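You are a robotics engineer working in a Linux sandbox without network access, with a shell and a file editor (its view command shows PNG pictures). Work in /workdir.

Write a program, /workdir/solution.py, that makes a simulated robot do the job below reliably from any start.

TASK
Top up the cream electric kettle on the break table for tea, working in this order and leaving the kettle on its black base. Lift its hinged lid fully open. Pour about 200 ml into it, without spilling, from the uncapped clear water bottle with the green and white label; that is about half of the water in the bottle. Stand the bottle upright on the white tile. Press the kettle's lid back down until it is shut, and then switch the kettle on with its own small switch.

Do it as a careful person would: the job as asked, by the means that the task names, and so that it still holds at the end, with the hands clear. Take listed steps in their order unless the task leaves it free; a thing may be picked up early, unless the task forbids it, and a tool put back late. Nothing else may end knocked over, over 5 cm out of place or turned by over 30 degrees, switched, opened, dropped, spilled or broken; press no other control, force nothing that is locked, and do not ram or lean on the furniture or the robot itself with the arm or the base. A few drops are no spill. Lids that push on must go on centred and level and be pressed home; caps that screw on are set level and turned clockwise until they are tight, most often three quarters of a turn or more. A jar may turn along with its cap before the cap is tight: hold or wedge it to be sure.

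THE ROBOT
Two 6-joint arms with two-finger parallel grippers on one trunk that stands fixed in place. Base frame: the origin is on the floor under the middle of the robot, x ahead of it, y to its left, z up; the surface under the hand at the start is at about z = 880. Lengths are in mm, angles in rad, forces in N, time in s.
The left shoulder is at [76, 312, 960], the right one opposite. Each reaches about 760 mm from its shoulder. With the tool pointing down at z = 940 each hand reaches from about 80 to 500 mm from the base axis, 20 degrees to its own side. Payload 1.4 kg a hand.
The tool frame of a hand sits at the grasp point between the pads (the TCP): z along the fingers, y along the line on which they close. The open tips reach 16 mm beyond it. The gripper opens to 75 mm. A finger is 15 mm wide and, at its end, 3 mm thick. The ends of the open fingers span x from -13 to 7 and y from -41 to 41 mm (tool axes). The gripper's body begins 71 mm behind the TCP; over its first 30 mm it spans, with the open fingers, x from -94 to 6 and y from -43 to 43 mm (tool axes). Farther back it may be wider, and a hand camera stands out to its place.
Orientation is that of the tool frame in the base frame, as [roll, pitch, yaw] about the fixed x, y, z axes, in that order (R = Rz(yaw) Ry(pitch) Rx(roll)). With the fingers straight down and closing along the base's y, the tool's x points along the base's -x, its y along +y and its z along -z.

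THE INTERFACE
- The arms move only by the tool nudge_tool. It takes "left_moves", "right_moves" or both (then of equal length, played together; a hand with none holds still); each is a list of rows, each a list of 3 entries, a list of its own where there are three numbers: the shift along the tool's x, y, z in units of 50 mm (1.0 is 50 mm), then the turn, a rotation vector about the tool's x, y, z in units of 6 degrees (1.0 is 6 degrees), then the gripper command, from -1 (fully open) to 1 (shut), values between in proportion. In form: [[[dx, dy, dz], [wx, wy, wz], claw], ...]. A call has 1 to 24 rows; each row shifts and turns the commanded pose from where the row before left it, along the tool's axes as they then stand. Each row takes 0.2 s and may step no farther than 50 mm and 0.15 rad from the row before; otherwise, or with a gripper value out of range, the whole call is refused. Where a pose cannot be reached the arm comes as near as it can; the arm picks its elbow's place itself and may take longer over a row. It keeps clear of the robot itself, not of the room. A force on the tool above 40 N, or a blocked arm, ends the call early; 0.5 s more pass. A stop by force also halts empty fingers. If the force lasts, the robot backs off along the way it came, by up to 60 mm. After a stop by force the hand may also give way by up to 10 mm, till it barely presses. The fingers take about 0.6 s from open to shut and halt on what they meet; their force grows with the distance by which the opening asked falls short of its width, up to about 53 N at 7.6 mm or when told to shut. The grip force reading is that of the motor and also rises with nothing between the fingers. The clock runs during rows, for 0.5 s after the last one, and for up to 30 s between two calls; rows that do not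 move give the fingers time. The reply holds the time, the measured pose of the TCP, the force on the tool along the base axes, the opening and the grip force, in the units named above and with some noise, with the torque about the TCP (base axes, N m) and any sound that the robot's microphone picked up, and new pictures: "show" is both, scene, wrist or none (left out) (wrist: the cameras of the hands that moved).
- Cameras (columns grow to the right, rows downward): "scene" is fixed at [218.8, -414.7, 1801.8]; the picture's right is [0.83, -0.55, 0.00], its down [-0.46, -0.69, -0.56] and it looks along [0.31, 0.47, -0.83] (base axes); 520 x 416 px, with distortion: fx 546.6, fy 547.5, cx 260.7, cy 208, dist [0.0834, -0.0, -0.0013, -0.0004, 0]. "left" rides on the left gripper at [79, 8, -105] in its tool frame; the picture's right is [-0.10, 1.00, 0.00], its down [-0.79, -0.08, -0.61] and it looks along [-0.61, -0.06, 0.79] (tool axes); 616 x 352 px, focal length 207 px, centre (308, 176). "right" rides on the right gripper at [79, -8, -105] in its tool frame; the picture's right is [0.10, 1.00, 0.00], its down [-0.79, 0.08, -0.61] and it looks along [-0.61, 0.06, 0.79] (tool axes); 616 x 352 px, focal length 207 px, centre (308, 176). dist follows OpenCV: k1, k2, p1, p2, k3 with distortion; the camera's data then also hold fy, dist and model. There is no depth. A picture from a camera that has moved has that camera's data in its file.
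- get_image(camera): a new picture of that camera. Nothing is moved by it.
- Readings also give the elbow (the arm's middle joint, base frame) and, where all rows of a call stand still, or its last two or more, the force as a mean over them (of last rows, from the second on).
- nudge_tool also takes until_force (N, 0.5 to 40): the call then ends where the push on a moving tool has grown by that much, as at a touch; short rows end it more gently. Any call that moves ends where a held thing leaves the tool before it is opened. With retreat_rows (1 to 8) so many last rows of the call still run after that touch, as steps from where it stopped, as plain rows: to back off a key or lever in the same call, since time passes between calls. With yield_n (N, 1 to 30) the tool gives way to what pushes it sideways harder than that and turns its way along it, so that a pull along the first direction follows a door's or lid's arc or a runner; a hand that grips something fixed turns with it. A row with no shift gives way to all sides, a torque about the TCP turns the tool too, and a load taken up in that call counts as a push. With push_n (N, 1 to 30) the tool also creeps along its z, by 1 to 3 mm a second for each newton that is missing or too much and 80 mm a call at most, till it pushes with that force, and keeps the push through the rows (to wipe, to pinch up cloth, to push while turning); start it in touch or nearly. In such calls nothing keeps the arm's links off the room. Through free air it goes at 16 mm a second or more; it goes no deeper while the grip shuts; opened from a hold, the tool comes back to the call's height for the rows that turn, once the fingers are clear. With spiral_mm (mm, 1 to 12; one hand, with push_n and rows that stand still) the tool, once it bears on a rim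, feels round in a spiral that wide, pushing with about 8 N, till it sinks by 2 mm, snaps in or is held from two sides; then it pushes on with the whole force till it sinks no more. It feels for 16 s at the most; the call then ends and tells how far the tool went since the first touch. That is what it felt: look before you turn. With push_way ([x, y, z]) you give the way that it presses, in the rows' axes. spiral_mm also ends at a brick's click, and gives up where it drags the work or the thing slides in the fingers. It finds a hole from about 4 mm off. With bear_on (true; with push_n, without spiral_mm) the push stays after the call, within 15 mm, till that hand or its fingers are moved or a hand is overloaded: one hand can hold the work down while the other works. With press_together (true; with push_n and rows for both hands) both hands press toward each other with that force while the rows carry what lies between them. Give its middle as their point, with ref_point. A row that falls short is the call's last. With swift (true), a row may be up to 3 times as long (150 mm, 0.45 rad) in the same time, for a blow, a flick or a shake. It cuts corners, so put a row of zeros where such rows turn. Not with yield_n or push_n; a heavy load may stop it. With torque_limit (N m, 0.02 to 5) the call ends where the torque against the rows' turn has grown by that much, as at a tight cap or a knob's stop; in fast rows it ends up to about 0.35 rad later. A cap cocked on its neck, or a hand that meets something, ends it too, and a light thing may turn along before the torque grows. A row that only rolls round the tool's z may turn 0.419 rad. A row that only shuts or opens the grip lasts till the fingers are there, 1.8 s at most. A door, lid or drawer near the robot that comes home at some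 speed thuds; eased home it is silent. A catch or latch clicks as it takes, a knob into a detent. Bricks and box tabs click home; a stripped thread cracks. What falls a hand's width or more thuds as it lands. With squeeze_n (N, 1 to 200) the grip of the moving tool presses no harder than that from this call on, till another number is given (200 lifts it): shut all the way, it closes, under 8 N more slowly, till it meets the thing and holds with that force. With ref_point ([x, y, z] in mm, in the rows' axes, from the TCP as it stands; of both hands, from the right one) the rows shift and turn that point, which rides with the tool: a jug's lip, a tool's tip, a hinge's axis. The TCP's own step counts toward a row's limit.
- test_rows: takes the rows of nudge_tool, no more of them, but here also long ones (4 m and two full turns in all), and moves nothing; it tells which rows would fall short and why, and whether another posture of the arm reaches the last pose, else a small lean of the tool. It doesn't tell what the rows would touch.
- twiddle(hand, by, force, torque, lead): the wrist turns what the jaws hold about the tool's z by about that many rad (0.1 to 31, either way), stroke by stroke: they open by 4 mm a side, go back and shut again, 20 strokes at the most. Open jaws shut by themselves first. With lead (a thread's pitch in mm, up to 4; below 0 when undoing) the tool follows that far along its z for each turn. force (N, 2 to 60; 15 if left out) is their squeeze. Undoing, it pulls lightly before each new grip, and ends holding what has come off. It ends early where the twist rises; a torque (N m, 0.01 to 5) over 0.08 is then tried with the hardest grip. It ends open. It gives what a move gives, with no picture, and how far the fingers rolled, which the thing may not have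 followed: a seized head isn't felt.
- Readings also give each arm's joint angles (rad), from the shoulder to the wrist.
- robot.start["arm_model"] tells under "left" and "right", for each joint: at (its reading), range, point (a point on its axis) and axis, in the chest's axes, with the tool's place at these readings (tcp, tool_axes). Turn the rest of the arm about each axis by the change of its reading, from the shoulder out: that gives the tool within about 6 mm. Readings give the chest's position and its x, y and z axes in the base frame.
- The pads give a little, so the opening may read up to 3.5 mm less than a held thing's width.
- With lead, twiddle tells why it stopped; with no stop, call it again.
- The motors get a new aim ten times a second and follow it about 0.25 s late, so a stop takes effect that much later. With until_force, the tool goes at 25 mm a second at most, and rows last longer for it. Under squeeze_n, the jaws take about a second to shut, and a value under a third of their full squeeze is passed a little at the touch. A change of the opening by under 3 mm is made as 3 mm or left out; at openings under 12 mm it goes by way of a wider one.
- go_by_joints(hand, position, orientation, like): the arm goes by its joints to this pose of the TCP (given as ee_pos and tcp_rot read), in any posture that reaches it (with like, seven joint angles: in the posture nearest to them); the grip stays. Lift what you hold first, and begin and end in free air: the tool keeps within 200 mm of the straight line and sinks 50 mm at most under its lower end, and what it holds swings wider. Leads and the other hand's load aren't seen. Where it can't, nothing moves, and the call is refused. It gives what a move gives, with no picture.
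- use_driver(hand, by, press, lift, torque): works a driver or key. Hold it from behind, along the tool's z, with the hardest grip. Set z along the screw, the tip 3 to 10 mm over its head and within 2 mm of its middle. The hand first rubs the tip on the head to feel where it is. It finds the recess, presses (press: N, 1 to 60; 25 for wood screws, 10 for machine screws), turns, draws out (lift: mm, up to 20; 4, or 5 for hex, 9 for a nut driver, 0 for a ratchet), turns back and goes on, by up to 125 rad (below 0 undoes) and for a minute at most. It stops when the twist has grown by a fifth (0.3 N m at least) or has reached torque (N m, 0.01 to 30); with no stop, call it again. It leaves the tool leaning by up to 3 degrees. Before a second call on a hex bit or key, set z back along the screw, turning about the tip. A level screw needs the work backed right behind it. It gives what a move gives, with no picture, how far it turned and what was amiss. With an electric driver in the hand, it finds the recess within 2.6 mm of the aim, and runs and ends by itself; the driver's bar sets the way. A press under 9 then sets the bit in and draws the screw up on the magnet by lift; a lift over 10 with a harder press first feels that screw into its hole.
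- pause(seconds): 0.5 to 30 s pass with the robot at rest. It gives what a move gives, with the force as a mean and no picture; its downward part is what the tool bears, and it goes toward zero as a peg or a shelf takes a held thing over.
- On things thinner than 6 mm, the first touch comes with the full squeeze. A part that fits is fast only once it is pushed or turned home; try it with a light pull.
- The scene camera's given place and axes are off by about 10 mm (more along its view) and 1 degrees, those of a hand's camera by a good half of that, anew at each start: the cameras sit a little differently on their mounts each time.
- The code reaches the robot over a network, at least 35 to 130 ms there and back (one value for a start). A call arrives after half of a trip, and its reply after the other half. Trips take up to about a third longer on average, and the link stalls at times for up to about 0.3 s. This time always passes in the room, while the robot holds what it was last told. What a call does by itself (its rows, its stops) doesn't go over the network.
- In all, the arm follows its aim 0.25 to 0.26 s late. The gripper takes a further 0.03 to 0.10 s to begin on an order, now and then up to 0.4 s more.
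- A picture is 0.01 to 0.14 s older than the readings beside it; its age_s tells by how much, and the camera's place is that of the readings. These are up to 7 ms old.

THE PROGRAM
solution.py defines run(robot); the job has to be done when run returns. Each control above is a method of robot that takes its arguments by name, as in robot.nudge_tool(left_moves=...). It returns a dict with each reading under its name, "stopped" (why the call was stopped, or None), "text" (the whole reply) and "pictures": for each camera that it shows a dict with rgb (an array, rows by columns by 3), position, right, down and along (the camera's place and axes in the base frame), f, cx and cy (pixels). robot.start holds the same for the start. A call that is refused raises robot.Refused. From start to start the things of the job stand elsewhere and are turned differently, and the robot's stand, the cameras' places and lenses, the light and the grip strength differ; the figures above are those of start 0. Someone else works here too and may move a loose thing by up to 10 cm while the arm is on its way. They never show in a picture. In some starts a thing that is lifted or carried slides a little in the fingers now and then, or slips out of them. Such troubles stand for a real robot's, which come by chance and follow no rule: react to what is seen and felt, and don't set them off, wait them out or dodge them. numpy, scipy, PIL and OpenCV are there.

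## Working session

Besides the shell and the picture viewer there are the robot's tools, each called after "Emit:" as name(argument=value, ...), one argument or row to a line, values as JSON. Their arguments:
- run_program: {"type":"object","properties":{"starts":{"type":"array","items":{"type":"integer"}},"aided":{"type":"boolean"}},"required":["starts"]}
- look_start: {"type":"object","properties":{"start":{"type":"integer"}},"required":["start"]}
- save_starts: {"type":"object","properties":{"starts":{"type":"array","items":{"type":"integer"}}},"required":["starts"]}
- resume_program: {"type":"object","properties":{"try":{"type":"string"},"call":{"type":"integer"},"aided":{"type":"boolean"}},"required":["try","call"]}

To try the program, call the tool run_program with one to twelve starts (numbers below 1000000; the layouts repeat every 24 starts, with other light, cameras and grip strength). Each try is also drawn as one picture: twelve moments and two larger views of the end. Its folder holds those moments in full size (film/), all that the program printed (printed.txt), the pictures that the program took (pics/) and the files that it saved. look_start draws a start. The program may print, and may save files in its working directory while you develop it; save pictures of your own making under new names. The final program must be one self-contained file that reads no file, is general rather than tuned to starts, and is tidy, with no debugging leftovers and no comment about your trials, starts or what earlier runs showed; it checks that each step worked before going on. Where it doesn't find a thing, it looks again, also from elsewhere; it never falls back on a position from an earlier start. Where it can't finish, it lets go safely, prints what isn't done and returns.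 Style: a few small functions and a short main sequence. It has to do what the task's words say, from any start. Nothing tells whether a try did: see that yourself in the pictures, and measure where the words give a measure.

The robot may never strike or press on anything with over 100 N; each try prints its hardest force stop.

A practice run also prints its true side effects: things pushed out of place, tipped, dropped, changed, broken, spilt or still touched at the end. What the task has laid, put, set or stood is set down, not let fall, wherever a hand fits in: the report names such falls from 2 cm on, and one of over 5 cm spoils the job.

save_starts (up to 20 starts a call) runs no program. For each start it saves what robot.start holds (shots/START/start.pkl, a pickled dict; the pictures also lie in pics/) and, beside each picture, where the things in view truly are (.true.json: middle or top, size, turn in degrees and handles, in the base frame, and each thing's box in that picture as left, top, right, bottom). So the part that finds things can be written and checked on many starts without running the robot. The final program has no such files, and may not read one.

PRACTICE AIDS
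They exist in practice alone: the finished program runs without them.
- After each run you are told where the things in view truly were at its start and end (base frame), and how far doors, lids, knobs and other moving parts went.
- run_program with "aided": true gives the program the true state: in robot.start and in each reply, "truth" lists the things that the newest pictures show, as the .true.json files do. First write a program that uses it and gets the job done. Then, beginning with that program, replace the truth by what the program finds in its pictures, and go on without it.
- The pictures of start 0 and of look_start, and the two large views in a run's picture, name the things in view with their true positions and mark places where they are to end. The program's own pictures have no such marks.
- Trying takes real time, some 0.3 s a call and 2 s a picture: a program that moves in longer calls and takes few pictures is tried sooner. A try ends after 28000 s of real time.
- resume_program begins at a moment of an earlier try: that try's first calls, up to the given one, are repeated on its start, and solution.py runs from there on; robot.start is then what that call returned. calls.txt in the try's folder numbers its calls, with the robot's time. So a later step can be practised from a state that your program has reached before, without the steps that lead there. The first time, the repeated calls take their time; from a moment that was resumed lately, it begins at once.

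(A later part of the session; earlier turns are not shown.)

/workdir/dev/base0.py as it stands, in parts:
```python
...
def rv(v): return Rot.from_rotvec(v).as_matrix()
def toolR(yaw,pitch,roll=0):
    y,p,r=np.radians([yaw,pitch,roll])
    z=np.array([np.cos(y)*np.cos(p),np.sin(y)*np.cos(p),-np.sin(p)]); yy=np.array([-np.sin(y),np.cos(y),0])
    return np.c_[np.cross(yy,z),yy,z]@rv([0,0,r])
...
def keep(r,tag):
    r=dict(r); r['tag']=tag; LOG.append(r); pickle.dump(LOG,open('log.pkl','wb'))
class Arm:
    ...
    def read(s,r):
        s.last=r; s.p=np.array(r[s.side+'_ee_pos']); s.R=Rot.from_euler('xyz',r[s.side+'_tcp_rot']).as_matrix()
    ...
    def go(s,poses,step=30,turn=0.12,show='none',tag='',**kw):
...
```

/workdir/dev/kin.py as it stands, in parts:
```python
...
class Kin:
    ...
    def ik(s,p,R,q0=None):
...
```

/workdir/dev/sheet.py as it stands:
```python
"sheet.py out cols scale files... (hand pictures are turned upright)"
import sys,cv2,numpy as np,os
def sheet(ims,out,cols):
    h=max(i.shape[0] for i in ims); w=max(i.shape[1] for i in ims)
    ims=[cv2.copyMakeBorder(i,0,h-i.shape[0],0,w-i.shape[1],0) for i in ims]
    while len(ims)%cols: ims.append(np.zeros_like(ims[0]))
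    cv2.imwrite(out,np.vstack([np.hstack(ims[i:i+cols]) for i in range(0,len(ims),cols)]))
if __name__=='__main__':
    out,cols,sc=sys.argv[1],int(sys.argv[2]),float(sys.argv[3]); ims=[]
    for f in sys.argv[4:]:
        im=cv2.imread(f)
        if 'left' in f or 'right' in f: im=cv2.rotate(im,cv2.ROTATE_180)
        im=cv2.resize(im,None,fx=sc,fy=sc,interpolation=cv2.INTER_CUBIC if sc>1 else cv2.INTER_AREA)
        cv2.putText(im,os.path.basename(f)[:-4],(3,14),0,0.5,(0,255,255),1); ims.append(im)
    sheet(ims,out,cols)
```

View /workdir/v/a.png

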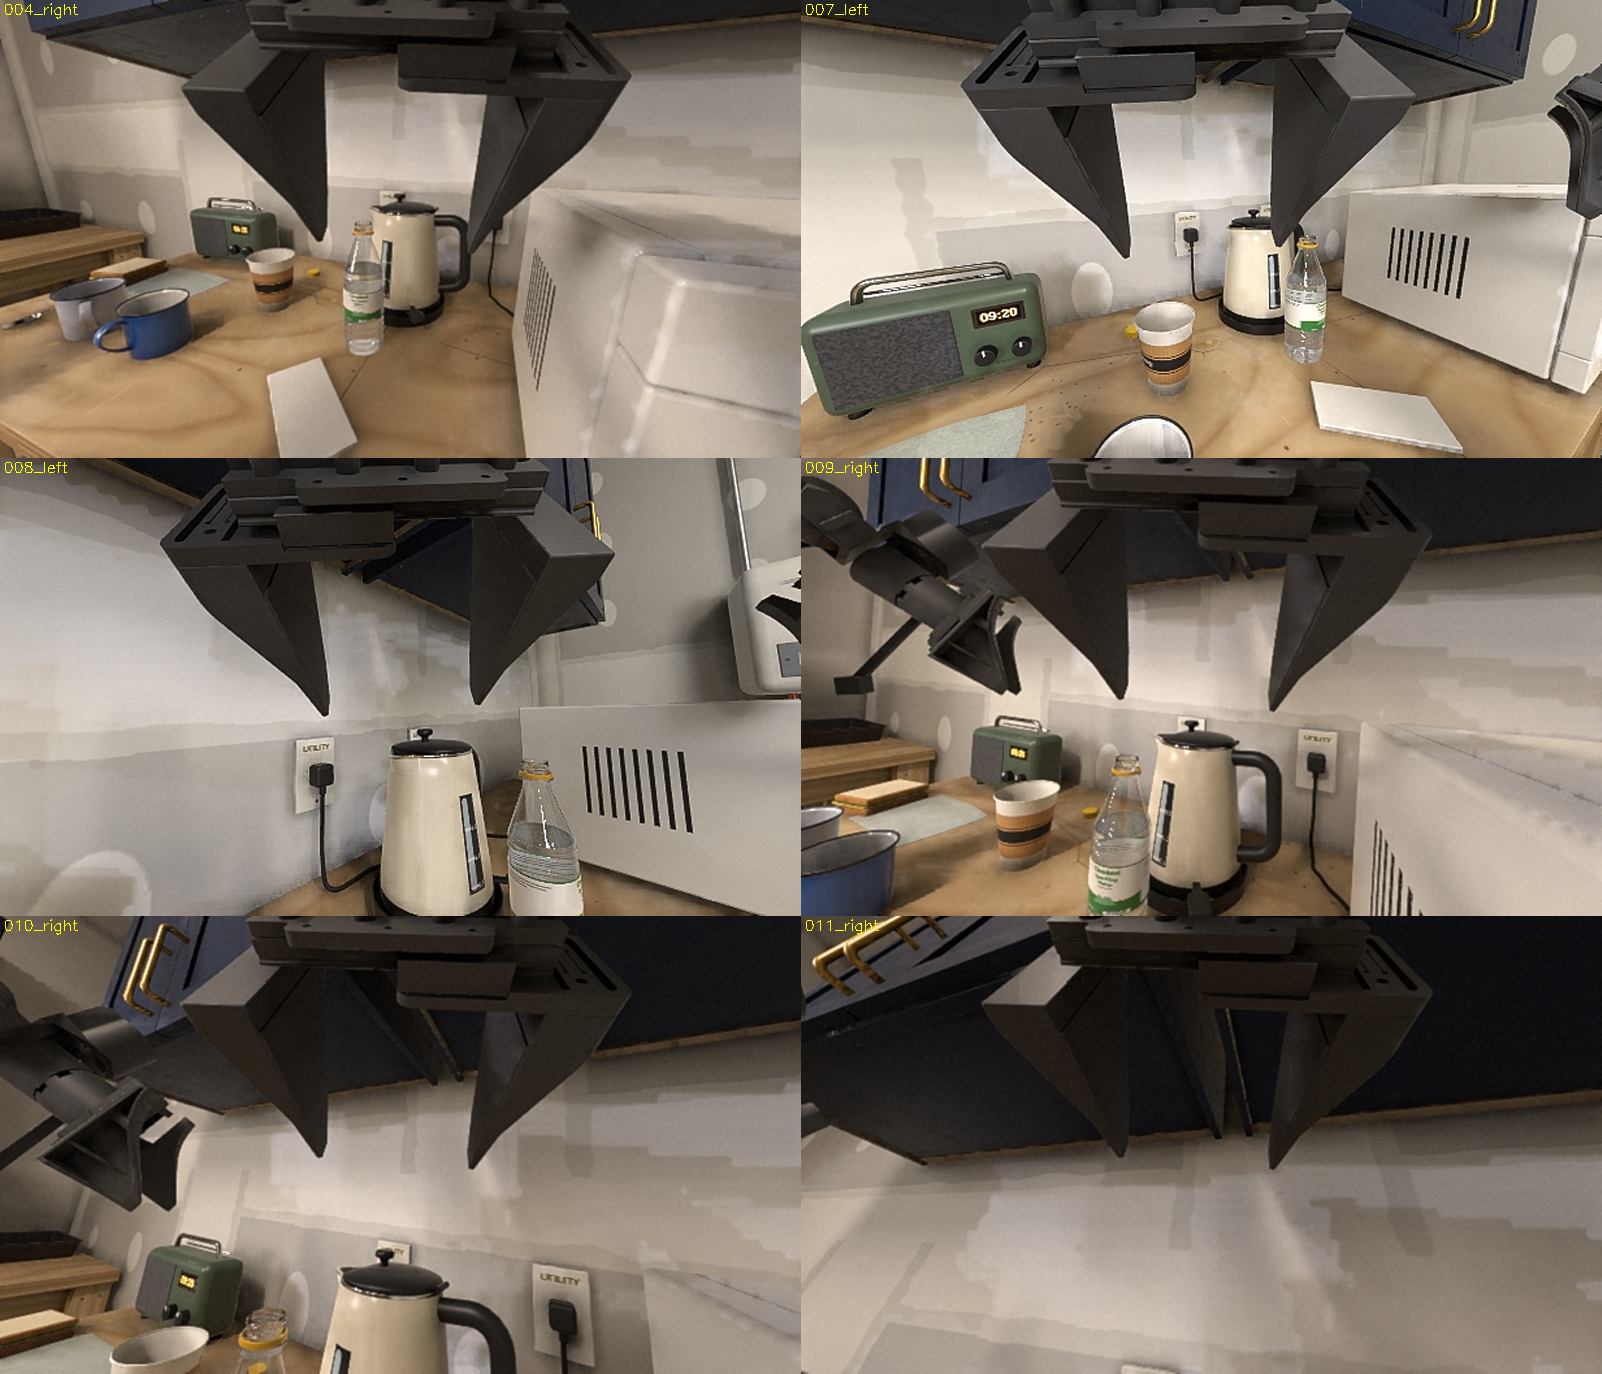

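View /workdir/v/b.png

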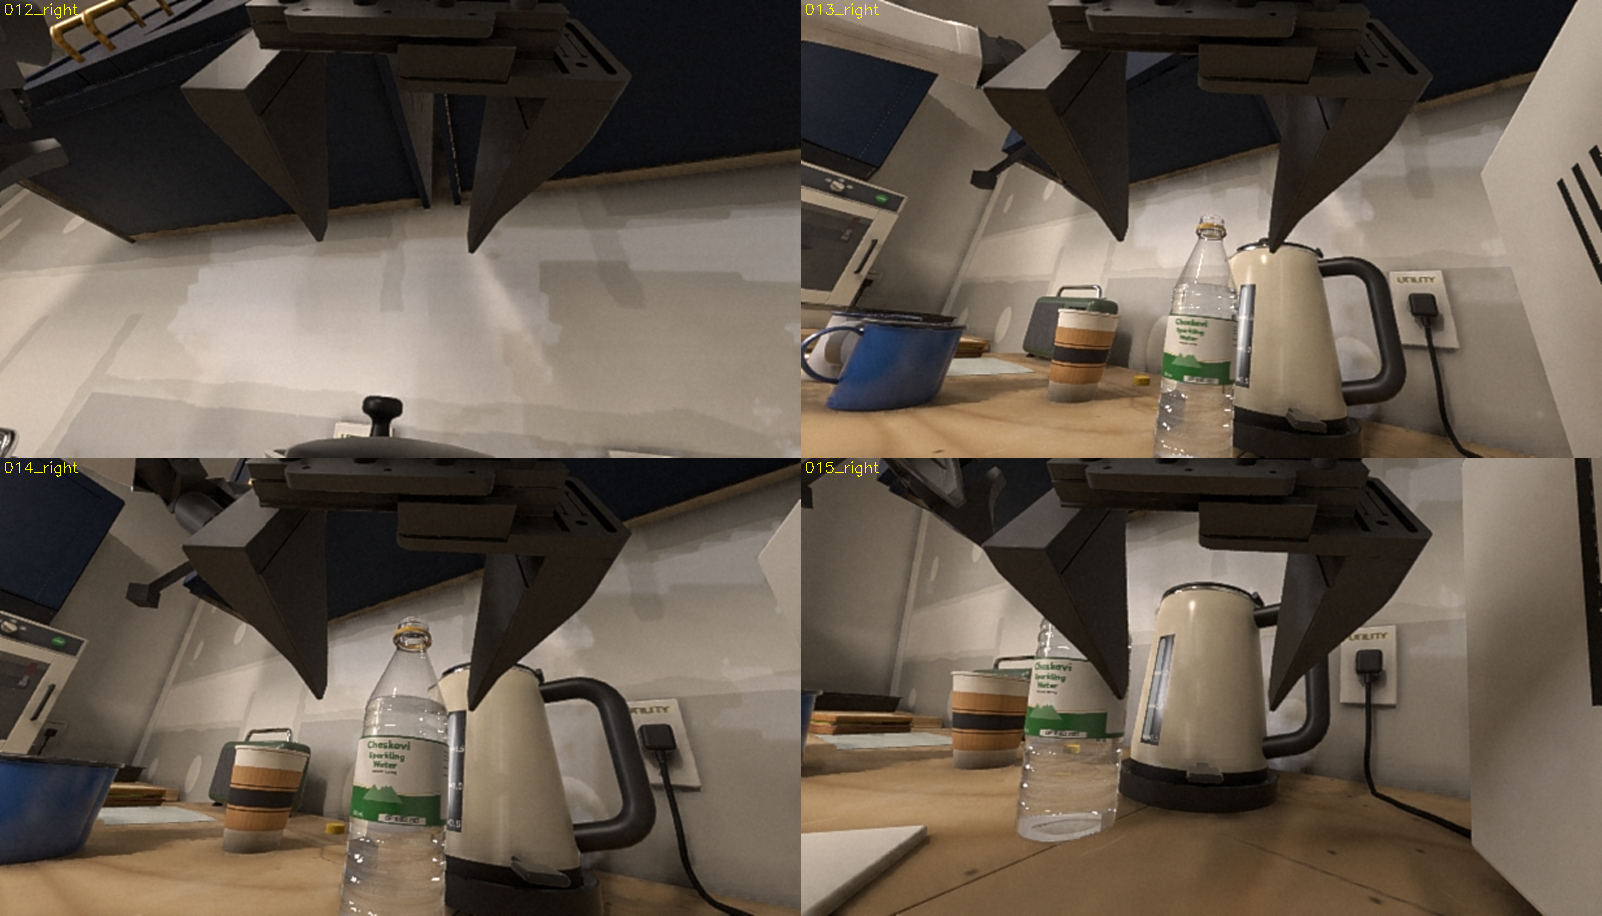

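```bash
cd /workdir; cat > dev/ov.py <<'E'
import pickle,sys,cv2,numpy as np
sys.path.insert(0,'/workdir/dev')
from sheet import sheet
def proj(c,P):
    P=np.atleast_2d(P)-c['position']; x=P@c['right']; y=P@c['down']; z=P@c['along']; x=x/z;y=y/z
    if 'dist' in c:
        k1,k2,p1,p2,k3=c['dist']; r2=x*x+y*y; k=1+k1*r2+k2*r2*r2+k3*r2**3
        x,y=x*k+2*p1*x*y+p2*(r2+2*x*x),y*k+p1*(r2+2*y*y)+2*p2*x*y
    return np.c_[c['f']*x+c['cx'],c.get('fy',c['f'])*y+c['cy']]
def circ(c,r,z,n=48):
    a=np.linspace(0,2*np.pi,n); return np.c_[c[0]+r*np.cos(a),c[1]+r*np.sin(a),np.full(n,z)]
if __name__=='__main__':
  L=pickle.load(open(sys.argv[1]+'/log.pkl','rb')); ims=[]
  for e in L:
    if e['tag'] not in sys.argv[2:]: continue
    for n,c in e['pictures'].items():
        if n=='scene': continue
        S=1.3; im=cv2.resize(c['rgb'][:,:,::-1],None,fx=S,fy=S,interpolation=cv2.INTER_CUBIC)
        K=(720,-102);B=(568,-82)
        for P in [circ(K,89.5,880),circ(K,89.5,900),circ(K,60,1092),circ((720,-89),10,1118),circ(B,32,880),circ(B,14,1093)]:
            cv2.polylines(im,[(proj(c,P)*S).astype(np.int32)],True,(0,0,255),1)
        ims.append(cv2.rotate(im,cv2.ROTATE_180))
  print(L[5]['truth'] if 0 else '')
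  sheet(ims,'/workdir/v/a.png',2)
E
python3 dev/ov.py runs/003_start0 a l1 l2 b g h; python3 -c "
import pickle
L=pickle.load(open('runs/003_start0/log.pkl','rb'))
print(str(L[-1]['truth'])[:1500])"
```

```text
[{'name': 'kettle lid', 'centre': [721.0, -105.0, 1095.0], 'handles': [[720.0, -89.0, 1118.0]], 'moves': 'turns', 'axis': [1.0, 0.0, 0.0], 'pivot': [720.0, -164.0, 1095.0], 'now': -0.0, 'shut_open': [0.0, 82.0]}, {'name': 'water bottle', 'centre': [568.0, -82.0, 986.0], 'size': [64.0, 64.0, 213.0], 'yaw': -78.0, 'tilt': 0, 'foot_top_z': [880.0, 1093.0]}, {'name': 'kettle', 'centre': [720.0, -133.0, 994.0], 'size': [219.0, 156.0, 196.0], 'yaw': -90.0, 'tilt': 0, 'foot_top_z': [896.0, 1092.0], 'handles': [[720.0, -227.0, 1009.0]]}, {'name': 'white wall tile', 'centre': [433.0, -68.0, 884.0], 'size': [150.0, 75.0, 8.0], 'yaw': -130.0, 'tilt': 0, 'foot_top_z': [880.0, 888.0]}, {'name': 'kettle switch', 'centre': [623.0, -158.0, 918.0], 'handles': [[619.0, -160.0, 922.0]], 'moves': 'turns', 'axis': [0.5, -0.87, 0.0], 'pivot': [657.0, -138.0, 918.0], 'now': 0.0, 'shut_open': [0.0, 14.0]}, {'name': 'kettle base', 'centre': [720.0, -102.0, 891.0], 'size': [179.0, 179.0, 23.0], 'yaw': -90.0, 'tilt': 0, 'foot_top_z': [880.0, 903.0]}, {'name': 'paper cup', 'centre': [620.0, 150.0, 936.0], 'size': [90.0, 88.0, 112.0], 'yaw': -180.0, 'tilt': 0, 'foot_top_z': [880.0, 992.0]}, {'name': 'microwave cord', 'centre': [785.0, -330.0, 909.0], 'corners': [[690.0, -438.0, 902.0], [870.0, -280.0, 1002.0], [864.0, -278.0, 911.0], [675.0, -430.0, 920.0]], 'top_z': 1019.0}, {'name': 'enamel mug', 'centre': [440.0, 230.0, 920.0], 'size': [118.0, 86.0, 80.0], 'yaw': -180.0, 'tilt': 0, 'foot_top_z': [880.
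```

View /workdir/v/a.png

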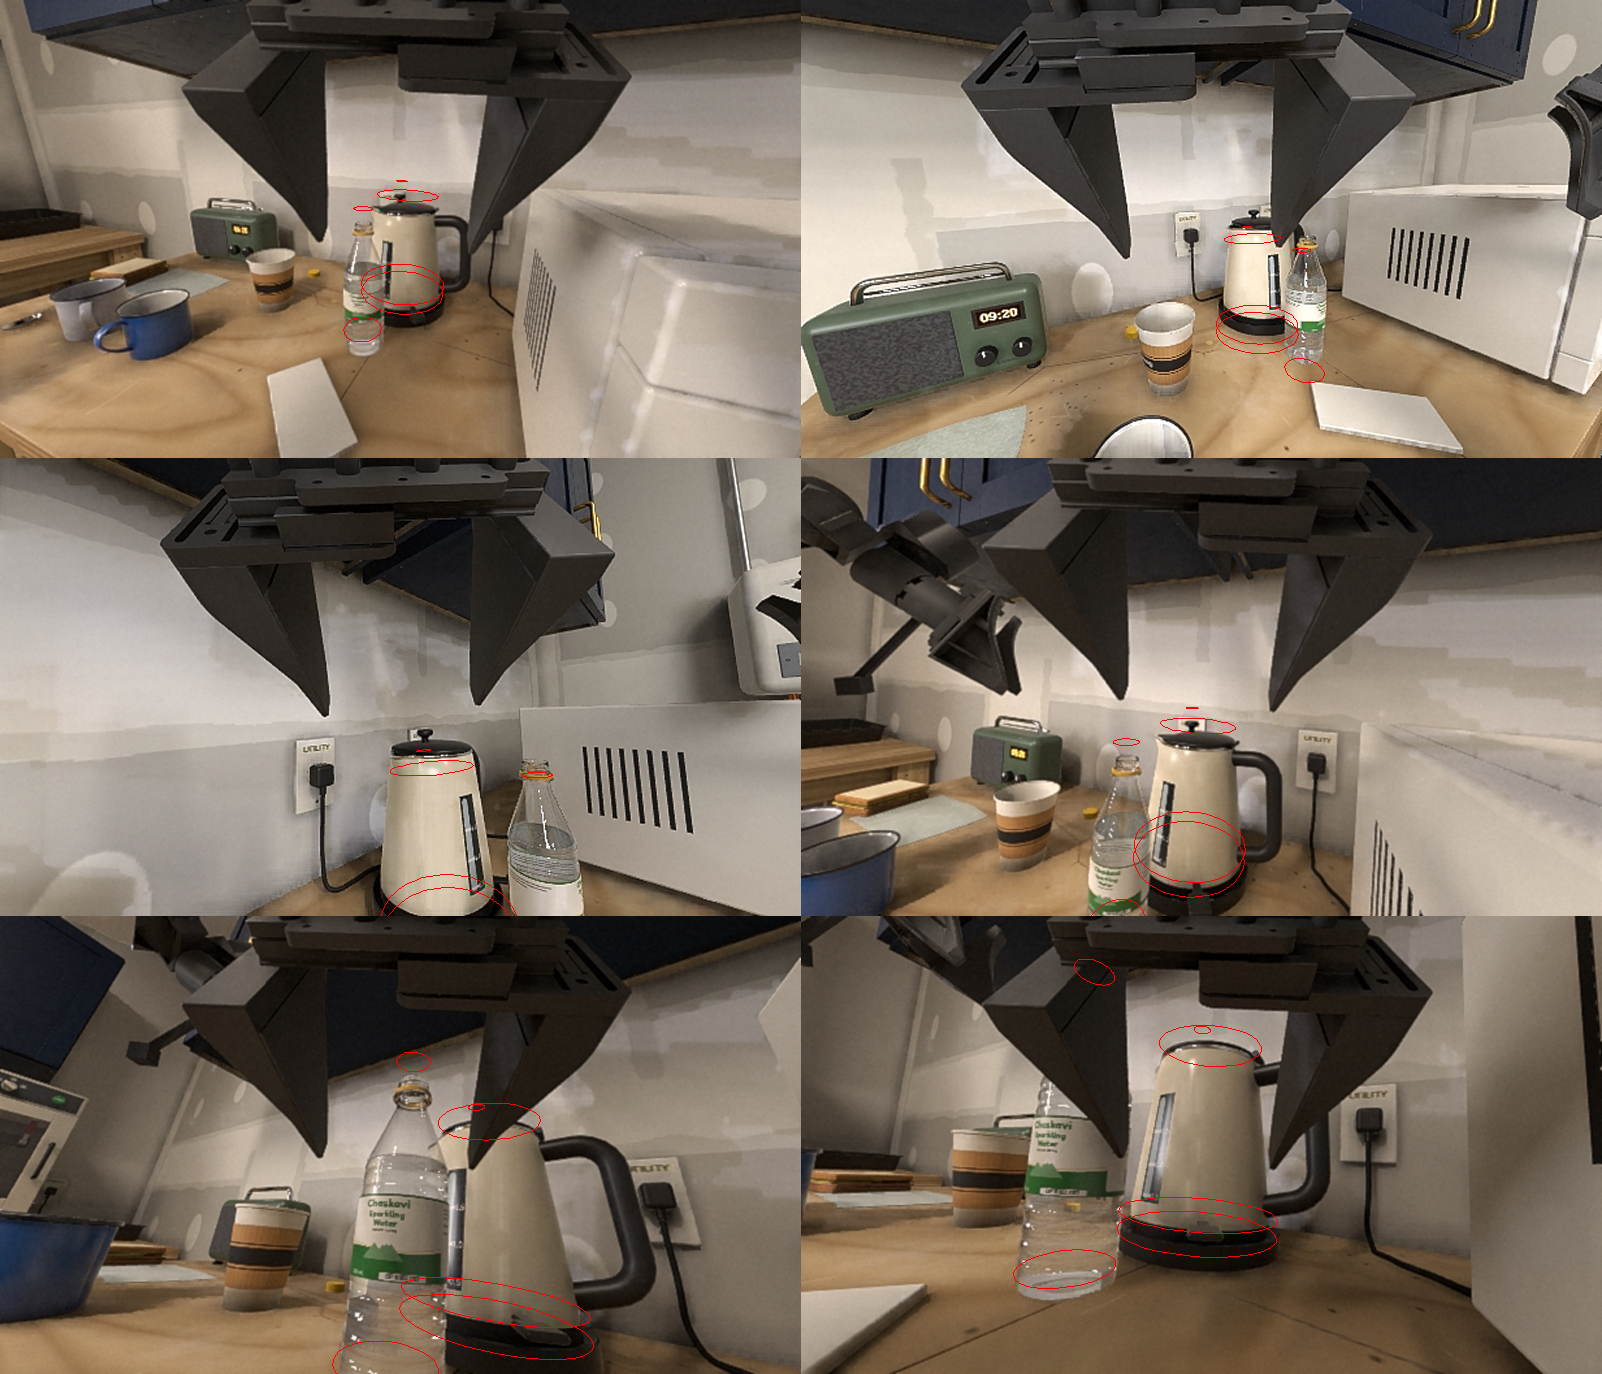

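```bash
cd /workdir; python3 - <<'E'
import sys; sys.path.insert(0,'dev')
from kin import *
d=pickle.load(open('/workdir/shots/0/start.pkl','rb')); k=Kin(d,'right')
rng=np.random.default_rng(1); out=[]
while len(out)<22:
    p=np.array([rng.uniform(250,540),rng.uniform(-220,60),rng.uniform(1050,1230)])
    az=np.degrees(np.arctan2(p[1]+300,p[0]-60)); to=np.degrees(np.arctan2(-150-p[1],720-p[0]))
    y=to+rng.uniform(-20,25); pi=rng.uniform(30,70); ro=rng.uniform(-40,40)
    if len(out)%5==4: ro=rng.choice([-80,80]); pi=rng.uniform(10,30); y+=np.sign(ro)*-30
    R=toolR(y,pi,ro); q,e=k.ik(p,R)
    cam=p+R@[79,-8,-105]
    if e>0.5 or (np.minimum(q-k.rng[:,0],k.rng[:,1]-q)<0.1).any(): continue
    if p[0]>340 and min(p[2],cam[2])<1150: continue
    if abs(y-az)>45: continue
    out.append([int(v) for v in [*p,y,pi,ro]])
# greedy order
seq=[]; cur=np.array([330,-220,1150,15,55,0])
while out:
    i=np.argmin([np.linalg.norm((np.array(o)-cur)*[1,1,1,2,2,2]) for o in out]); cur=np.array(out.pop(i)); seq.append(cur.tolist())
print(seq)
open('solution.py','w').write(open('dev/base0.py').read()+f'''
def run(robot):
    keep(robot.start,'start')
    R=Arm(robot,'right')
    R.go([(R.cp+[-30,20,60],R.cR),([330,-220,1150],toolR(15,55))],show='wrist',tag='a')
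    for v in {seq}:
        mid=(R.cp+v[:3])/2; mid[2]=max(mid[2],1170)
        Rm=R.cR@rv(Rot.from_matrix(R.cR.T@toolR(*v[3:])).as_rotvec()/2)
        R.go([(mid,Rm),(v[:3],toolR(*v[3:]))],tag='m')
        R.go([(R.cp,R.cR)],show='wrist',tag='v')
    r=robot.get_image(camera='right'); print(r['truth'][:2])
''')
E
python3 -c "import torch" ; pip list 2>/dev/null | head -40
```

```text
[[338, -171, 1137, 0, 54, 0], [307, -190, 1120, -8, 52, 5], [281, -163, 1101, -4, 42, 6], [275, -116, 1108, 7, 42, 15], [304, -110, 1091, 12, 45, 37], [311, -101, 1179, 7, 34, 35], [307, -140, 1159, 16, 38, 7], [266, -112, 1150, 3, 40, -8], [312, -40, 1194, 8, 36, -1], [403, -95, 1154, 6, 38, 0], [394, -101, 1153, 14, 48, 26], [399, -187, 1162, 21, 54, 33], [315, -193, 1213, 20, 37, 25], [261, -194, 1087, 30, 59, 29], [263, -200, 1064, -1, 53, 24], [271, -200, 1066, 23, 50, -29], [282, -89, 1066, 0, 54, -37], [290, -101, 1146, 23, 23, -80], [278, -76, 1192, 45, 21, -80], [327, -140, 1198, 42, 13, -80], [469, -119, 1165, 20, 10, -80], [454, -168, 1198, 19, 43, -12]]Traceback (most recent call last):
  File "<string>", line 1, in <module>
    import torch
ModuleNotFoundError: No module named 'torch'
```

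Emit:
run_program(
  starts=[4,11,16],
  aided=true,
)

```text
start 4: the program ran to its end; ended at 58 s after 46 calls; force stops 0; side effects: none; picture: runs/004_start4/film.png
truly, at the start (base frame, mm): kettle lid middle [721.0, -205.0, 1095.0], turned to -0.0 degrees (shut 0.0, open 82.0); water bottle middle [540.0, -171.0, 986.0], turned -142.0 degrees; kettle middle [720.0, -233.0, 994.0], turned -90.0 degrees; white wall tile middle [361.0, -157.0, 884.0], turned 116.0 degrees; kettle switch middle [623.0, -258.0, 918.0], turned to 0.0 degrees (shut 0.0, open 14.0); enamel mug middle [440.0, 270.0, 920.0], turned -120.0 degrees; teaspoon middle [450.0, 420.0, 887.0], turned -170.0 degrees; enamel mug middle [440.0, 130.0, 920.0], turned -180.0 degrees; kettle base middle [720.0, -202.0, 891.0], turned -90.0 degrees; microwave door middle [328.0, -594.0, 1021.0], turned to 0.0 degrees (shut 0.0, open 100.0); microwave cord middle [785.0, -430.0, 909.0]; dish towel middle [613.0, 347.0, 881.0], its own corners [[543.0, 451.0, 881.0], [537.0, 254.0, 881.0], [675.0, 246.0, 881.0], [682.0, 443.0, 881.0]], 100% lying open; paper cup middle [620.0, 50.0, 936.0], turned -180.0 degrees; microwave plug middle [878.0, -380.0, 1050.0], turned -90.0 degrees; kettle cord middle [849.0, -144.0, 919.0]; kettle plug middle [878.0, -110.0, 1050.0], turned -90.0 degrees
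truly, at the end (base frame, mm): kettle lid middle [721.0, -205.0, 1095.0], turned to -0.0 degrees (shut 0.0, open 82.0); water bottle middle [540.0, -171.0, 986.0], turned -142.0 degrees; kettle middle [720.0, -233.0, 994.0], turned -90.0 degrees; white wall tile middle [361.0, -157.0, 884.0], turned 116.0 degrees; kettle switch middle [623.0, -258.0, 918.0], turned to 0.0 degrees (shut 0.0, open 14.0); enamel mug middle [440.0, 270.0, 920.0], turned -120.0 degrees; teaspoon middle [450.0, 420.0, 887.0], turned -170.0 degrees; enamel mug middle [440.0, 130.0, 920.0], turned -180.0 degrees; dish towel middle [613.0, 347.0, 881.0], its own corners [[543.0, 451.0, 881.0], [537.0, 254.0, 881.0], [675.0, 246.0, 881.0], [682.0, 443.0, 881.0]], 100% lying open; ham sandwich middle [600.0, 480.0, 898.0]; paper cup middle [620.0, 50.0, 936.0], turned -180.0 degrees; kettle base middle [720.0, -202.0, 891.0], turned -90.0 degrees; radio volume knob middle [741.0, 298.0, 936.0], turned to 0.0 degrees (shut 0.0, open 270.0); radio tuning knob middle [741.0, 251.0, 936.0], turned to 0.0 degrees (shut 0.0, open 270.0)
truly, parts that move: kettle lid turns from 0 (shut) to 82 (open) degrees: -0 at the start, -0 to -0 on the way, -0 at the end; kettle switch turns from 0 (shut) to 14 (open) degrees: 0 at the start, 0 to 0 on the way, 0 at the end; microwave door turns from 0 (shut) to 100 (open) degrees: 0 at the start, 0 to 0 on the way, 0 at the end; radio volume knob turns from 0 (shut) to 270 (open) degrees: 0 at the start, 0 to 0 on the way, 0 at the end; radio tuning knob turns from 0 (shut) to 270 (open) degrees: 0 at the start, 0 to 0 on the way, 0 at the end
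-0.035, 0.0, 1.562, 1.23, 2.073, 0.246]
v right t 43.6 cmd [ 282.  -89. 1066.] err [-0.2 -0.3  3.7] rot [0.59 0.45 0.2 ] F [0.5, -0.1, 1.4] M [-0.02, 0.07, 0.05] open 74.9 0.1 q [0.993, -0.035, 0.0, 1.562, 1.23, 2.073, 0.246]
m right t 46.2 cmd [ 290. -101. 1146.] err [-0.9  0.2  1.4] rot [ 0.11  0.11 -0.21] F [0.7, 1.3, 0.0] M [0.06, 0.01, -0.02] open 74.9 0.1 q [1.182, -0.518, 0.0, 2.056, 0.574, 2.278, -1.023]
v right t 47.0 cmd [ 290. -101. 1146.] err [-0.8  0.1  1.3] rot [ 0.11  0.11 -0.21] F [0.3, 1.8, 3.2] M [-0.04, 0.05, -0.04] open 74.9 0.0 q [1.182, -0.518, 0.0, 2.056, 0.574, 2.278, -1.021]
m right t 48.4 cmd [ 278.  -76. 1192.] err [-0.4  1.2 -4.8] rot [-0.45  0.18 -0.13] F [-1.5, 0.7, -5.5] M [0.11, -0.04, -0.1] open 74.9 0.0 q [1.082, -0.6, 0.0, 1.983, 0.579, 1.85, -1.286]
v right t 49.2 cmd [ 278.  -76. 1192.] err [-0.4  1.2 -4.7] rot [-0.4   0.21 -0.19] F [-1.2, 0.1, -3.5] M [0.05, -0.04, -0.02] open 74.9 0.1 q [1.082, -0.6, 0.0, 1.983, 0.579, 1.852, -1.286]
m right t 50.6 cmd [ 327. -140. 1198.] err [-0.8 -0.2 -0.1] rot [-0.13  0.25 -0.1 ] F [-2.4, 1.2, -0.9] M [0.03, 0.07, -0.07] open 74.9 0.0 q [0.625, -0.731, 0.0, 2.117, 0.419, 1.466, -1.419]
v right t 51.4 cmd [ 327. -140. 1198.] err [-0.7 -0.4 -0.2] rot [-0.13  0.25 -0.22] F [0.2, 2.0, 1.7] M [-0.05, 0.08, -0.04] open 74.9 0.0 q [0.623, -0.731, 0.0, 2.117, 0.419, 1.466, -1.419]
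m right t 53.2 cmd [ 469. -119. 1165.] err [-3.1 -0.8 -3.4] rot [-0.41  0.52  0.47] F [-4.1, -1.5, -1.5] M [-0.09, 0.1, 0.09] open 74.9 0.0 q [0.602, -0.211, 0.0, 2.039, -0.065, 1.812, -1.354]
v right t 54.0 cmd [ 469. -119. 1165.] err [-3.1 -0.7 -3.4] rot [-0.41  0.52  0.47] F [-2.8, -1.7, -1.3] M [-0.09, 0.07, 0.01] open 74.9 0.1 q [0.602, -0.211, 0.0, 2.039, -0.065, 1.812, -1.354]
m right t 57.0 cmd [ 454. -168. 1198.] err [-1.9  0.3  0.6] rot [-0.16 -0.54  0.33] F [-5.3, -2.4, -9.2] M [0.01, -0.09, 0.02] open 74.9 0.0 q [0.353, 0.255, 0.0, 0.777, 1.281, 1.585, -0.202]
v right t 57.7 cmd [ 454. -168. 1198.] err [-1.7 -0.2  0.7] rot [-0.09 -0.63  0.33] F [-4.1, -0.6, -4.3] M [0.0, -0.05, 0.02] open 74.9 0.0 q [0.351, 0.255, 0.0, 0.777, 1.281, 1.585, -0.204]
[{'name': 'kettle lid', 'centre': [721.0, -205.0, 1095.0], 'handles': [[720.0, -189.0, 1118.0]], 'moves': 'turns', 'axis': [1.0, 0.0, 0.0], 'pivot': [720.0, -264.0, 1095.0], 'now': -0.0, 'shut_open': [0.0, 82.0]}, {'name': 'water bottle', 'centre': [540.0, -171.0, 986.0], 'size': [64.0, 64.0, 213.0], 'yaw': -142.0, 'tilt': 0, 'foot_top_z': [880.0, 1093.0]}]

start 11: the program ran to its end; ended at 58 s after 46 calls; force stops 0; side effects: none; picture: runs/004_start11/film.png
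truly, at the start (base frame, mm): kettle lid middle [721.0, -155.0, 1095.0], turned to -0.0 degrees (shut 0.0, open 82.0); water bottle middle [524.0, -68.0, 986.0], turned -76.0 degrees; kettle middle [720.0, -183.0, 994.0], turned -90.0 degrees; white wall tile middle [366.0, -132.0, 884.0], turned 63.0 degrees; kettle switch middle [623.0, -208.0, 918.0], turned to 0.0 degrees (shut 0.0, open 14.0); teaspoon middle [450.0, 470.0, 887.0], turned -170.0 degrees; enamel mug middle [440.0, 320.0, 920.0], turned -120.0 degrees; microwave door middle [328.0, -544.0, 1021.0], turned to 0.0 degrees (shut 0.0, open 100.0); kettle base middle [720.0, -152.0, 891.0], turned -90.0 degrees; microwave cord middle [785.0, -380.0, 909.0]; enamel mug middle [440.0, 180.0, 920.0], turned -180.0 degrees; microwave plug middle [878.0, -330.0, 1050.0], turned -90.0 degrees; ham sandwich middle [600.0, 530.0, 898.0]; dish towel middle [613.0, 397.0, 881.0], its own corners [[543.0, 501.0, 881.0], [537.0, 304.0, 881.0], [675.0, 296.0, 881.0], [682.0, 493.0, 881.0]], 100% lying open; kettle cord middle [849.0, -94.0, 919.0]; paper cup middle [620.0, 100.0, 936.0], turned -180.0 degrees
truly, at the end (base frame, mm): kettle lid middle [721.0, -155.0, 1095.0], turned to -0.0 degrees (shut 0.0, open 82.0); water bottle middle [524.0, -68.0, 986.0], turned -76.0 degrees; kettle middle [720.0, -183.0, 994.0], turned -90.0 degrees; white wall tile middle [366.0, -132.0, 884.0], turned 63.0 degrees; kettle switch middle [623.0, -208.0, 918.0], turned to 0.0 degrees (shut 0.0, open 14.0); teaspoon middle [450.0, 470.0, 887.0], turned -170.0 degrees; enamel mug middle [440.0, 320.0, 920.0], turned -120.0 degrees; enamel mug middle [440.0, 180.0, 920.0], turned -180.0 degrees; ham sandwich middle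 [600.0, 530.0, 898.0]; dish towel middle [613.0, 397.0, 881.0], its own corners [[543.0, 501.0, 881.0], [537.0, 304.0, 881.0], [675.0, 296.0, 881.0], [682.0, 493.0, 881.0]], 100% lying open; kettle base middle [720.0, -152.0, 891.0], turned -90.0 degrees; paper cup middle [620.0, 100.0, 936.0], turned -180.0 degrees; microwave door middle [328.0, -544.0, 1021.0], turned to 0.0 degrees (shut 0.0, open 100.0)
truly, parts that move: kettle lid turns from 0 (shut) to 82 (open) degrees: -0 at the start, -0 to -0 on the way, -0 at the end; kettle switch turns from 0 (shut) to 14 (open) degrees: 0 at the start, 0 to 0 on the way, 0 at the end; microwave door turns from 0 (shut) to 100 (open) degrees: 0 at the start, 0 to 0 on the way, 0 at the end; microwave turntable turns from 0 (shut) to 90 (open) degrees: 0 at the start, 0 to 0 on the way, 0 at the end
, -0.044, 0.0, 1.571, 1.23, 2.079, 0.253]
v right t 43.8 cmd [ 282.  -89. 1066.] err [-2.2 -1.3  4.2] rot [0.72 0.01 0.1 ] F [0.7, -1.1, 1.5] M [-0.03, 0.07, 0.03] open 75.0 0.0 q [1.0, -0.044, 0.0, 1.571, 1.23, 2.08, 0.253]
m right t 46.4 cmd [ 290. -101. 1146.] err [-0.8 -0.8  2.6] rot [ 0.36  0.26 -0.26] F [0.2, 1.4, 3.3] M [-0.08, 0.02, -0.07] open 75.0 0.1 q [1.178, -0.522, 0.0, 2.051, 0.581, 2.272, -1.019]
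v right t 47.2 cmd [ 290. -101. 1146.] err [-1.1 -1.1  2.5] rot [ 0.36  0.26 -0.26] F [0.1, 2.2, 4.0] M [-0.01, -0.01, -0.02] open 75.0 0.0 q [1.18, -0.524, 0.0, 2.051, 0.581, 2.272, -1.019]
m right t 48.6 cmd [ 278.  -76. 1192.] err [ 0.3  0.2 -1.7] rot [ 0.02  0.43 -0.32] F [-0.7, 0.6, -2.9] M [0.12, -0.05, -0.06] open 75.0 0.1 q [1.075, -0.599, 0.0, 1.969, 0.588, 1.845, -1.281]
v right t 49.3 cmd [ 278.  -76. 1192.] err [ 0.5  0.1 -1.6] rot [ 0.09  0.35 -0.34] F [0.7, 0.3, -1.8] M [0.08, -0.04, -0.03] open 75.0 0.1 q [1.075, -0.599, 0.0, 1.969, 0.588, 1.845, -1.281]
m right t 50.8 cmd [ 327. -140. 1198.] err [-1.4 -0.6  0.8] rot [ 0.02  0.6  -0.18] F [0.6, 1.1, 4.0] M [-0.08, 0.11, 0.01] open 75.0 0.0 q [0.623, -0.731, 0.0, 2.11, 0.426, 1.464, -1.414]
v right t 51.6 cmd [ 327. -140. 1198.] err [-1.  -0.6  0.4] rot [ 0.02  0.6  -0.18] F [-0.5, 1.3, 1.7] M [-0.01, 0.04, -0.05] open 75.0 0.0 q [0.621, -0.73, 0.0, 2.112, 0.424, 1.463, -1.415]
m right t 53.4 cmd [ 469. -119. 1165.] err [-3.5 -0.2 -5.3] rot [-0.48  0.73  0.8 ] F [-3.9, -1.2, -1.9] M [-0.11, 0.06, 0.05] open 75.0 0.1 q [0.602, -0.211, 0.0, 2.042, -0.066, 1.806, -1.354]
v right t 54.2 cmd [ 469. -119. 1165.] err [-3.4 -0.2 -5.3] rot [-0.48  0.73  0.8 ] F [-2.7, -1.4, -0.9] M [-0.07, 0.05, 0.03] open 75.0 0.2 q [0.602, -0.211, 0.0, 2.042, -0.066, 1.806, -1.354]
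m right t 57.3 cmd [ 454. -168. 1198.] err [-1.8  1.2  1.8] rot [-0.07 -0.33  0.42] F [1.6, 0.3, 1.2] M [-0.04, 0.01, 0.09] open 75.0 0.1 q [0.353, 0.267, 0.0, 0.749, 1.299, 1.581, -0.202]
v right t 58.1 cmd [ 454. -168. 1198.] err [-1.6  0.8  1.7] rot [-0.   -0.28  0.33] F [-0.8, -0.4, -1.1] M [-0.02, -0.07, 0.04] open 75.0 0.1 q [0.353, 0.267, 0.0, 0.749, 1.299, 1.581, -0.201]
[{'name': 'kettle lid', 'centre': [721.0, -155.0, 1095.0], 'handles': [[720.0, -139.0, 1118.0]], 'moves': 'turns', 'axis': [1.0, 0.0, 0.0], 'pivot': [720.0, -214.0, 1095.0], 'now': -0.0, 'shut_open': [0.0, 82.0]}, {'name': 'water bottle', 'centre': [524.0, -68.0, 986.0], 'size': [64.0, 64.0, 213.0], 'yaw': -76.0, 'tilt': 0, 'foot_top_z': [880.0, 1093.0]}]

start 16: the program ran to its end; ended at 58 s after 46 calls; force stops 0; side effects: none; picture: runs/004_start16/film.png
truly, at the start (base frame, mm): kettle lid middle [721.0, -155.0, 1095.0], turned to -0.0 degrees (shut 0.0, open 82.0); water bottle middle [503.0, 46.0, 986.0], turned 169.0 degrees; kettle middle [720.0, -183.0, 994.0], turned -90.0 degrees; white wall tile middle [489.0, -140.0, 884.0], turned 133.0 degrees; kettle switch middle [623.0, -208.0, 918.0], turned to 0.0 degrees (shut 0.0, open 14.0); teaspoon middle [450.0, 470.0, 887.0], turned -170.0 degrees; enamel mug middle [440.0, 320.0, 920.0], turned -120.0 degrees; microwave door middle [328.0, -544.0, 1021.0], turned to 0.0 degrees (shut 0.0, open 100.0); kettle base middle [720.0, -152.0, 891.0], turned -90.0 degrees; microwave cord middle [785.0, -380.0, 909.0]; enamel mug middle [440.0, 180.0, 920.0], turned -180.0 degrees; microwave plug middle [878.0, -330.0, 1050.0], turned -90.0 degrees; ham sandwich middle [600.0, 530.0, 898.0]; dish towel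 middle [613.0, 397.0, 881.0], its own corners [[543.0, 501.0, 881.0], [537.0, 304.0, 881.0], [675.0, 296.0, 881.0], [682.0, 493.0, 881.0]], 100% lying open; kettle cord middle [849.0, -94.0, 919.0]; paper cup middle [620.0, 100.0, 936.0], turned -180.0 degrees
truly, at the end (base frame, mm): kettle lid middle [721.0, -155.0, 1095.0], turned to -0.0 degrees (shut 0.0, open 82.0); water bottle middle [503.0, 46.0, 986.0], turned 169.0 degrees; kettle middle [720.0, -183.0, 994.0], turned -90.0 degrees; white wall tile middle [489.0, -140.0, 884.0], turned 133.0 degrees; kettle switch middle [623.0, -208.0, 918.0], turned to 0.0 degrees (shut 0.0, open 14.0); teaspoon middle [450.0, 470.0, 887.0], turned -170.0 degrees; enamel mug middle [440.0, 320.0, 920.0], turned -120.0 degrees; enamel mug middle [440.0, 180.0, 920.0], turned -180.0 degrees; ham sandwich middle [600.0, 530.0, 898.0]; dish towel middle [613.0, 397.0, 881.0], its own corners [[543.0, 501.0, 881.0], [537.0, 304.0, 881.0], [675.0, 296.0, 881.0], [682.0, 493.0, 881.0]], 100% lying open; paper cup middle [620.0, 100.0, 936.0], turned -180.0 degrees; kettle base middle [720.0, -152.0, 891.0], turned -90.0 degrees; microwave door middle [328.0, -544.0, 1021.0], turned to 0.0 degrees (shut 0.0, open 100.0)
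truly, parts that move: kettle lid turns from 0 (shut) to 82 (open) degrees: -0 at the start, -0 to -0 on the way, -0 at the end; kettle switch turns from 0 (shut) to 14 (open) degrees: 0 at the start, 0 to 0 on the way, 0 at the end; microwave door turns from 0 (shut) to 100 (open) degrees: 0 at the start, 0 to 0 on the way, 0 at the end; microwave turntable turns from 0 (shut) to 90 (open) degrees: 0 at the start, 0 to 0 on the way, 0 at the end
, -0.044, 0.0, 1.578, 1.222, 2.082, 0.248]
v right t 43.2 cmd [ 282.  -89. 1066.] err [-0.4 -1.9  1.9] rot [0.34 0.05 0.08] F [-0.7, -2.3, -0.5] M [0.0, 0.02, -0.01] open 75.1 0.0 q [0.995, -0.04, 0.0, 1.578, 1.222, 2.082, 0.25]
m right t 45.8 cmd [ 290. -101. 1146.] err [-0.4 -1.1  1.3] rot [ 0.27  0.17 -0.27] F [-0.3, 2.5, 2.8] M [-0.05, 0.03, -0.08] open 75.1 0.1 q [1.176, -0.524, 0.0, 2.058, 0.574, 2.272, -1.023]
v right t 46.5 cmd [ 290. -101. 1146.] err [-0.4 -1.1  1.3] rot [ 0.27  0.17 -0.27] F [-0.2, 2.1, 2.2] M [0.01, 0.02, -0.04] open 75.1 0.2 q [1.176, -0.524, 0.0, 2.058, 0.574, 2.272, -1.023]
m right t 47.9 cmd [ 278.  -76. 1192.] err [-0.6  1.5 -3.2] rot [0.06 0.55 0.09] F [-1.5, 0.1, -2.7] M [0.09, 0.01, -0.07] open 75.1 0.1 q [1.077, -0.599, 0.0, 1.972, 0.586, 1.838, -1.281]
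v right t 48.7 cmd [ 278.  -76. 1192.] err [-0.6  1.4 -3.1] rot [0.06 0.55 0.09] F [-1.3, 1.2, -1.3] M [0.03, -0.01, -0.05] open 75.1 0.1 q [1.077, -0.599, 0.0, 1.972, 0.586, 1.84, -1.281]
m right t 50.1 cmd [ 327. -140. 1198.] err [ 0.6 -1.   0. ] rot [-0.12  0.41 -0.08] F [1.5, 2.2, 5.6] M [-0.07, 0.1, -0.09] open 75.1 0.1 q [0.614, -0.726, 0.0, 2.112, 0.421, 1.456, -1.421]
v right t 50.9 cmd [ 327. -140. 1198.] err [ 0.6 -0.9 -0.1] rot [-0.12  0.41 -0.08] F [0.5, 0.7, 2.0] M [-0.03, 0.05, -0.06] open 75.1 0.2 q [0.614, -0.726, 0.0, 2.114, 0.419, 1.456, -1.421]
m right t 52.8 cmd [ 469. -119. 1165.] err [-2.6  0.  -4.8] rot [-0.39  0.65  0.49] F [-1.9, -2.3, -0.4] M [-0.03, 0.13, 0.02] open 75.1 0.1 q [0.602, -0.206, 0.0, 2.039, -0.07, 1.812, -1.351]
v right t 53.6 cmd [ 469. -119. 1165.] err [-2.3 -0.1 -4.8] rot [-0.39  0.65  0.49] F [-2.7, -1.2, -2.7] M [-0.02, 0.06, 0.04] open 75.1 0.1 q [0.602, -0.206, 0.0, 2.039, -0.07, 1.812, -1.351]
m right t 56.6 cmd [ 454. -168. 1198.] err [-2.1 -0.6  1.4] rot [-0.   -0.28  0.22] F [-6.3, -2.1, -9.2] M [-0.04, -0.14, 0.0] open 75.1 0.1 q [0.349, 0.262, 0.0, 0.759, 1.295, 1.581, -0.201]
v right t 57.6 cmd [ 454. -168. 1198.] err [-2.1 -0.7  1.5] rot [-0.04 -0.3   0.18] F [-4.7, -1.0, -4.2] M [-0.02, -0.04, -0.01] open 75.1 0.0 q [0.349, 0.262, 0.0, 0.759, 1.295, 1.583, -0.201]
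[{'name': 'kettle lid', 'centre': [721.0, -155.0, 1095.0], 'handles': [[720.0, -139.0, 1118.0]], 'moves': 'turns', 'axis': [1.0, 0.0, 0.0], 'pivot': [720.0, -214.0, 1095.0], 'now': -0.0, 'shut_open': [0.0, 82.0]}, {'name': 'water bottle', 'centre': [503.0, 46.0, 986.0], 'size': [64.0, 64.0, 213.0], 'yaw': 169.0, 'tilt': 0, 'foot_top_z': [880.0, 1093.0]}]
```

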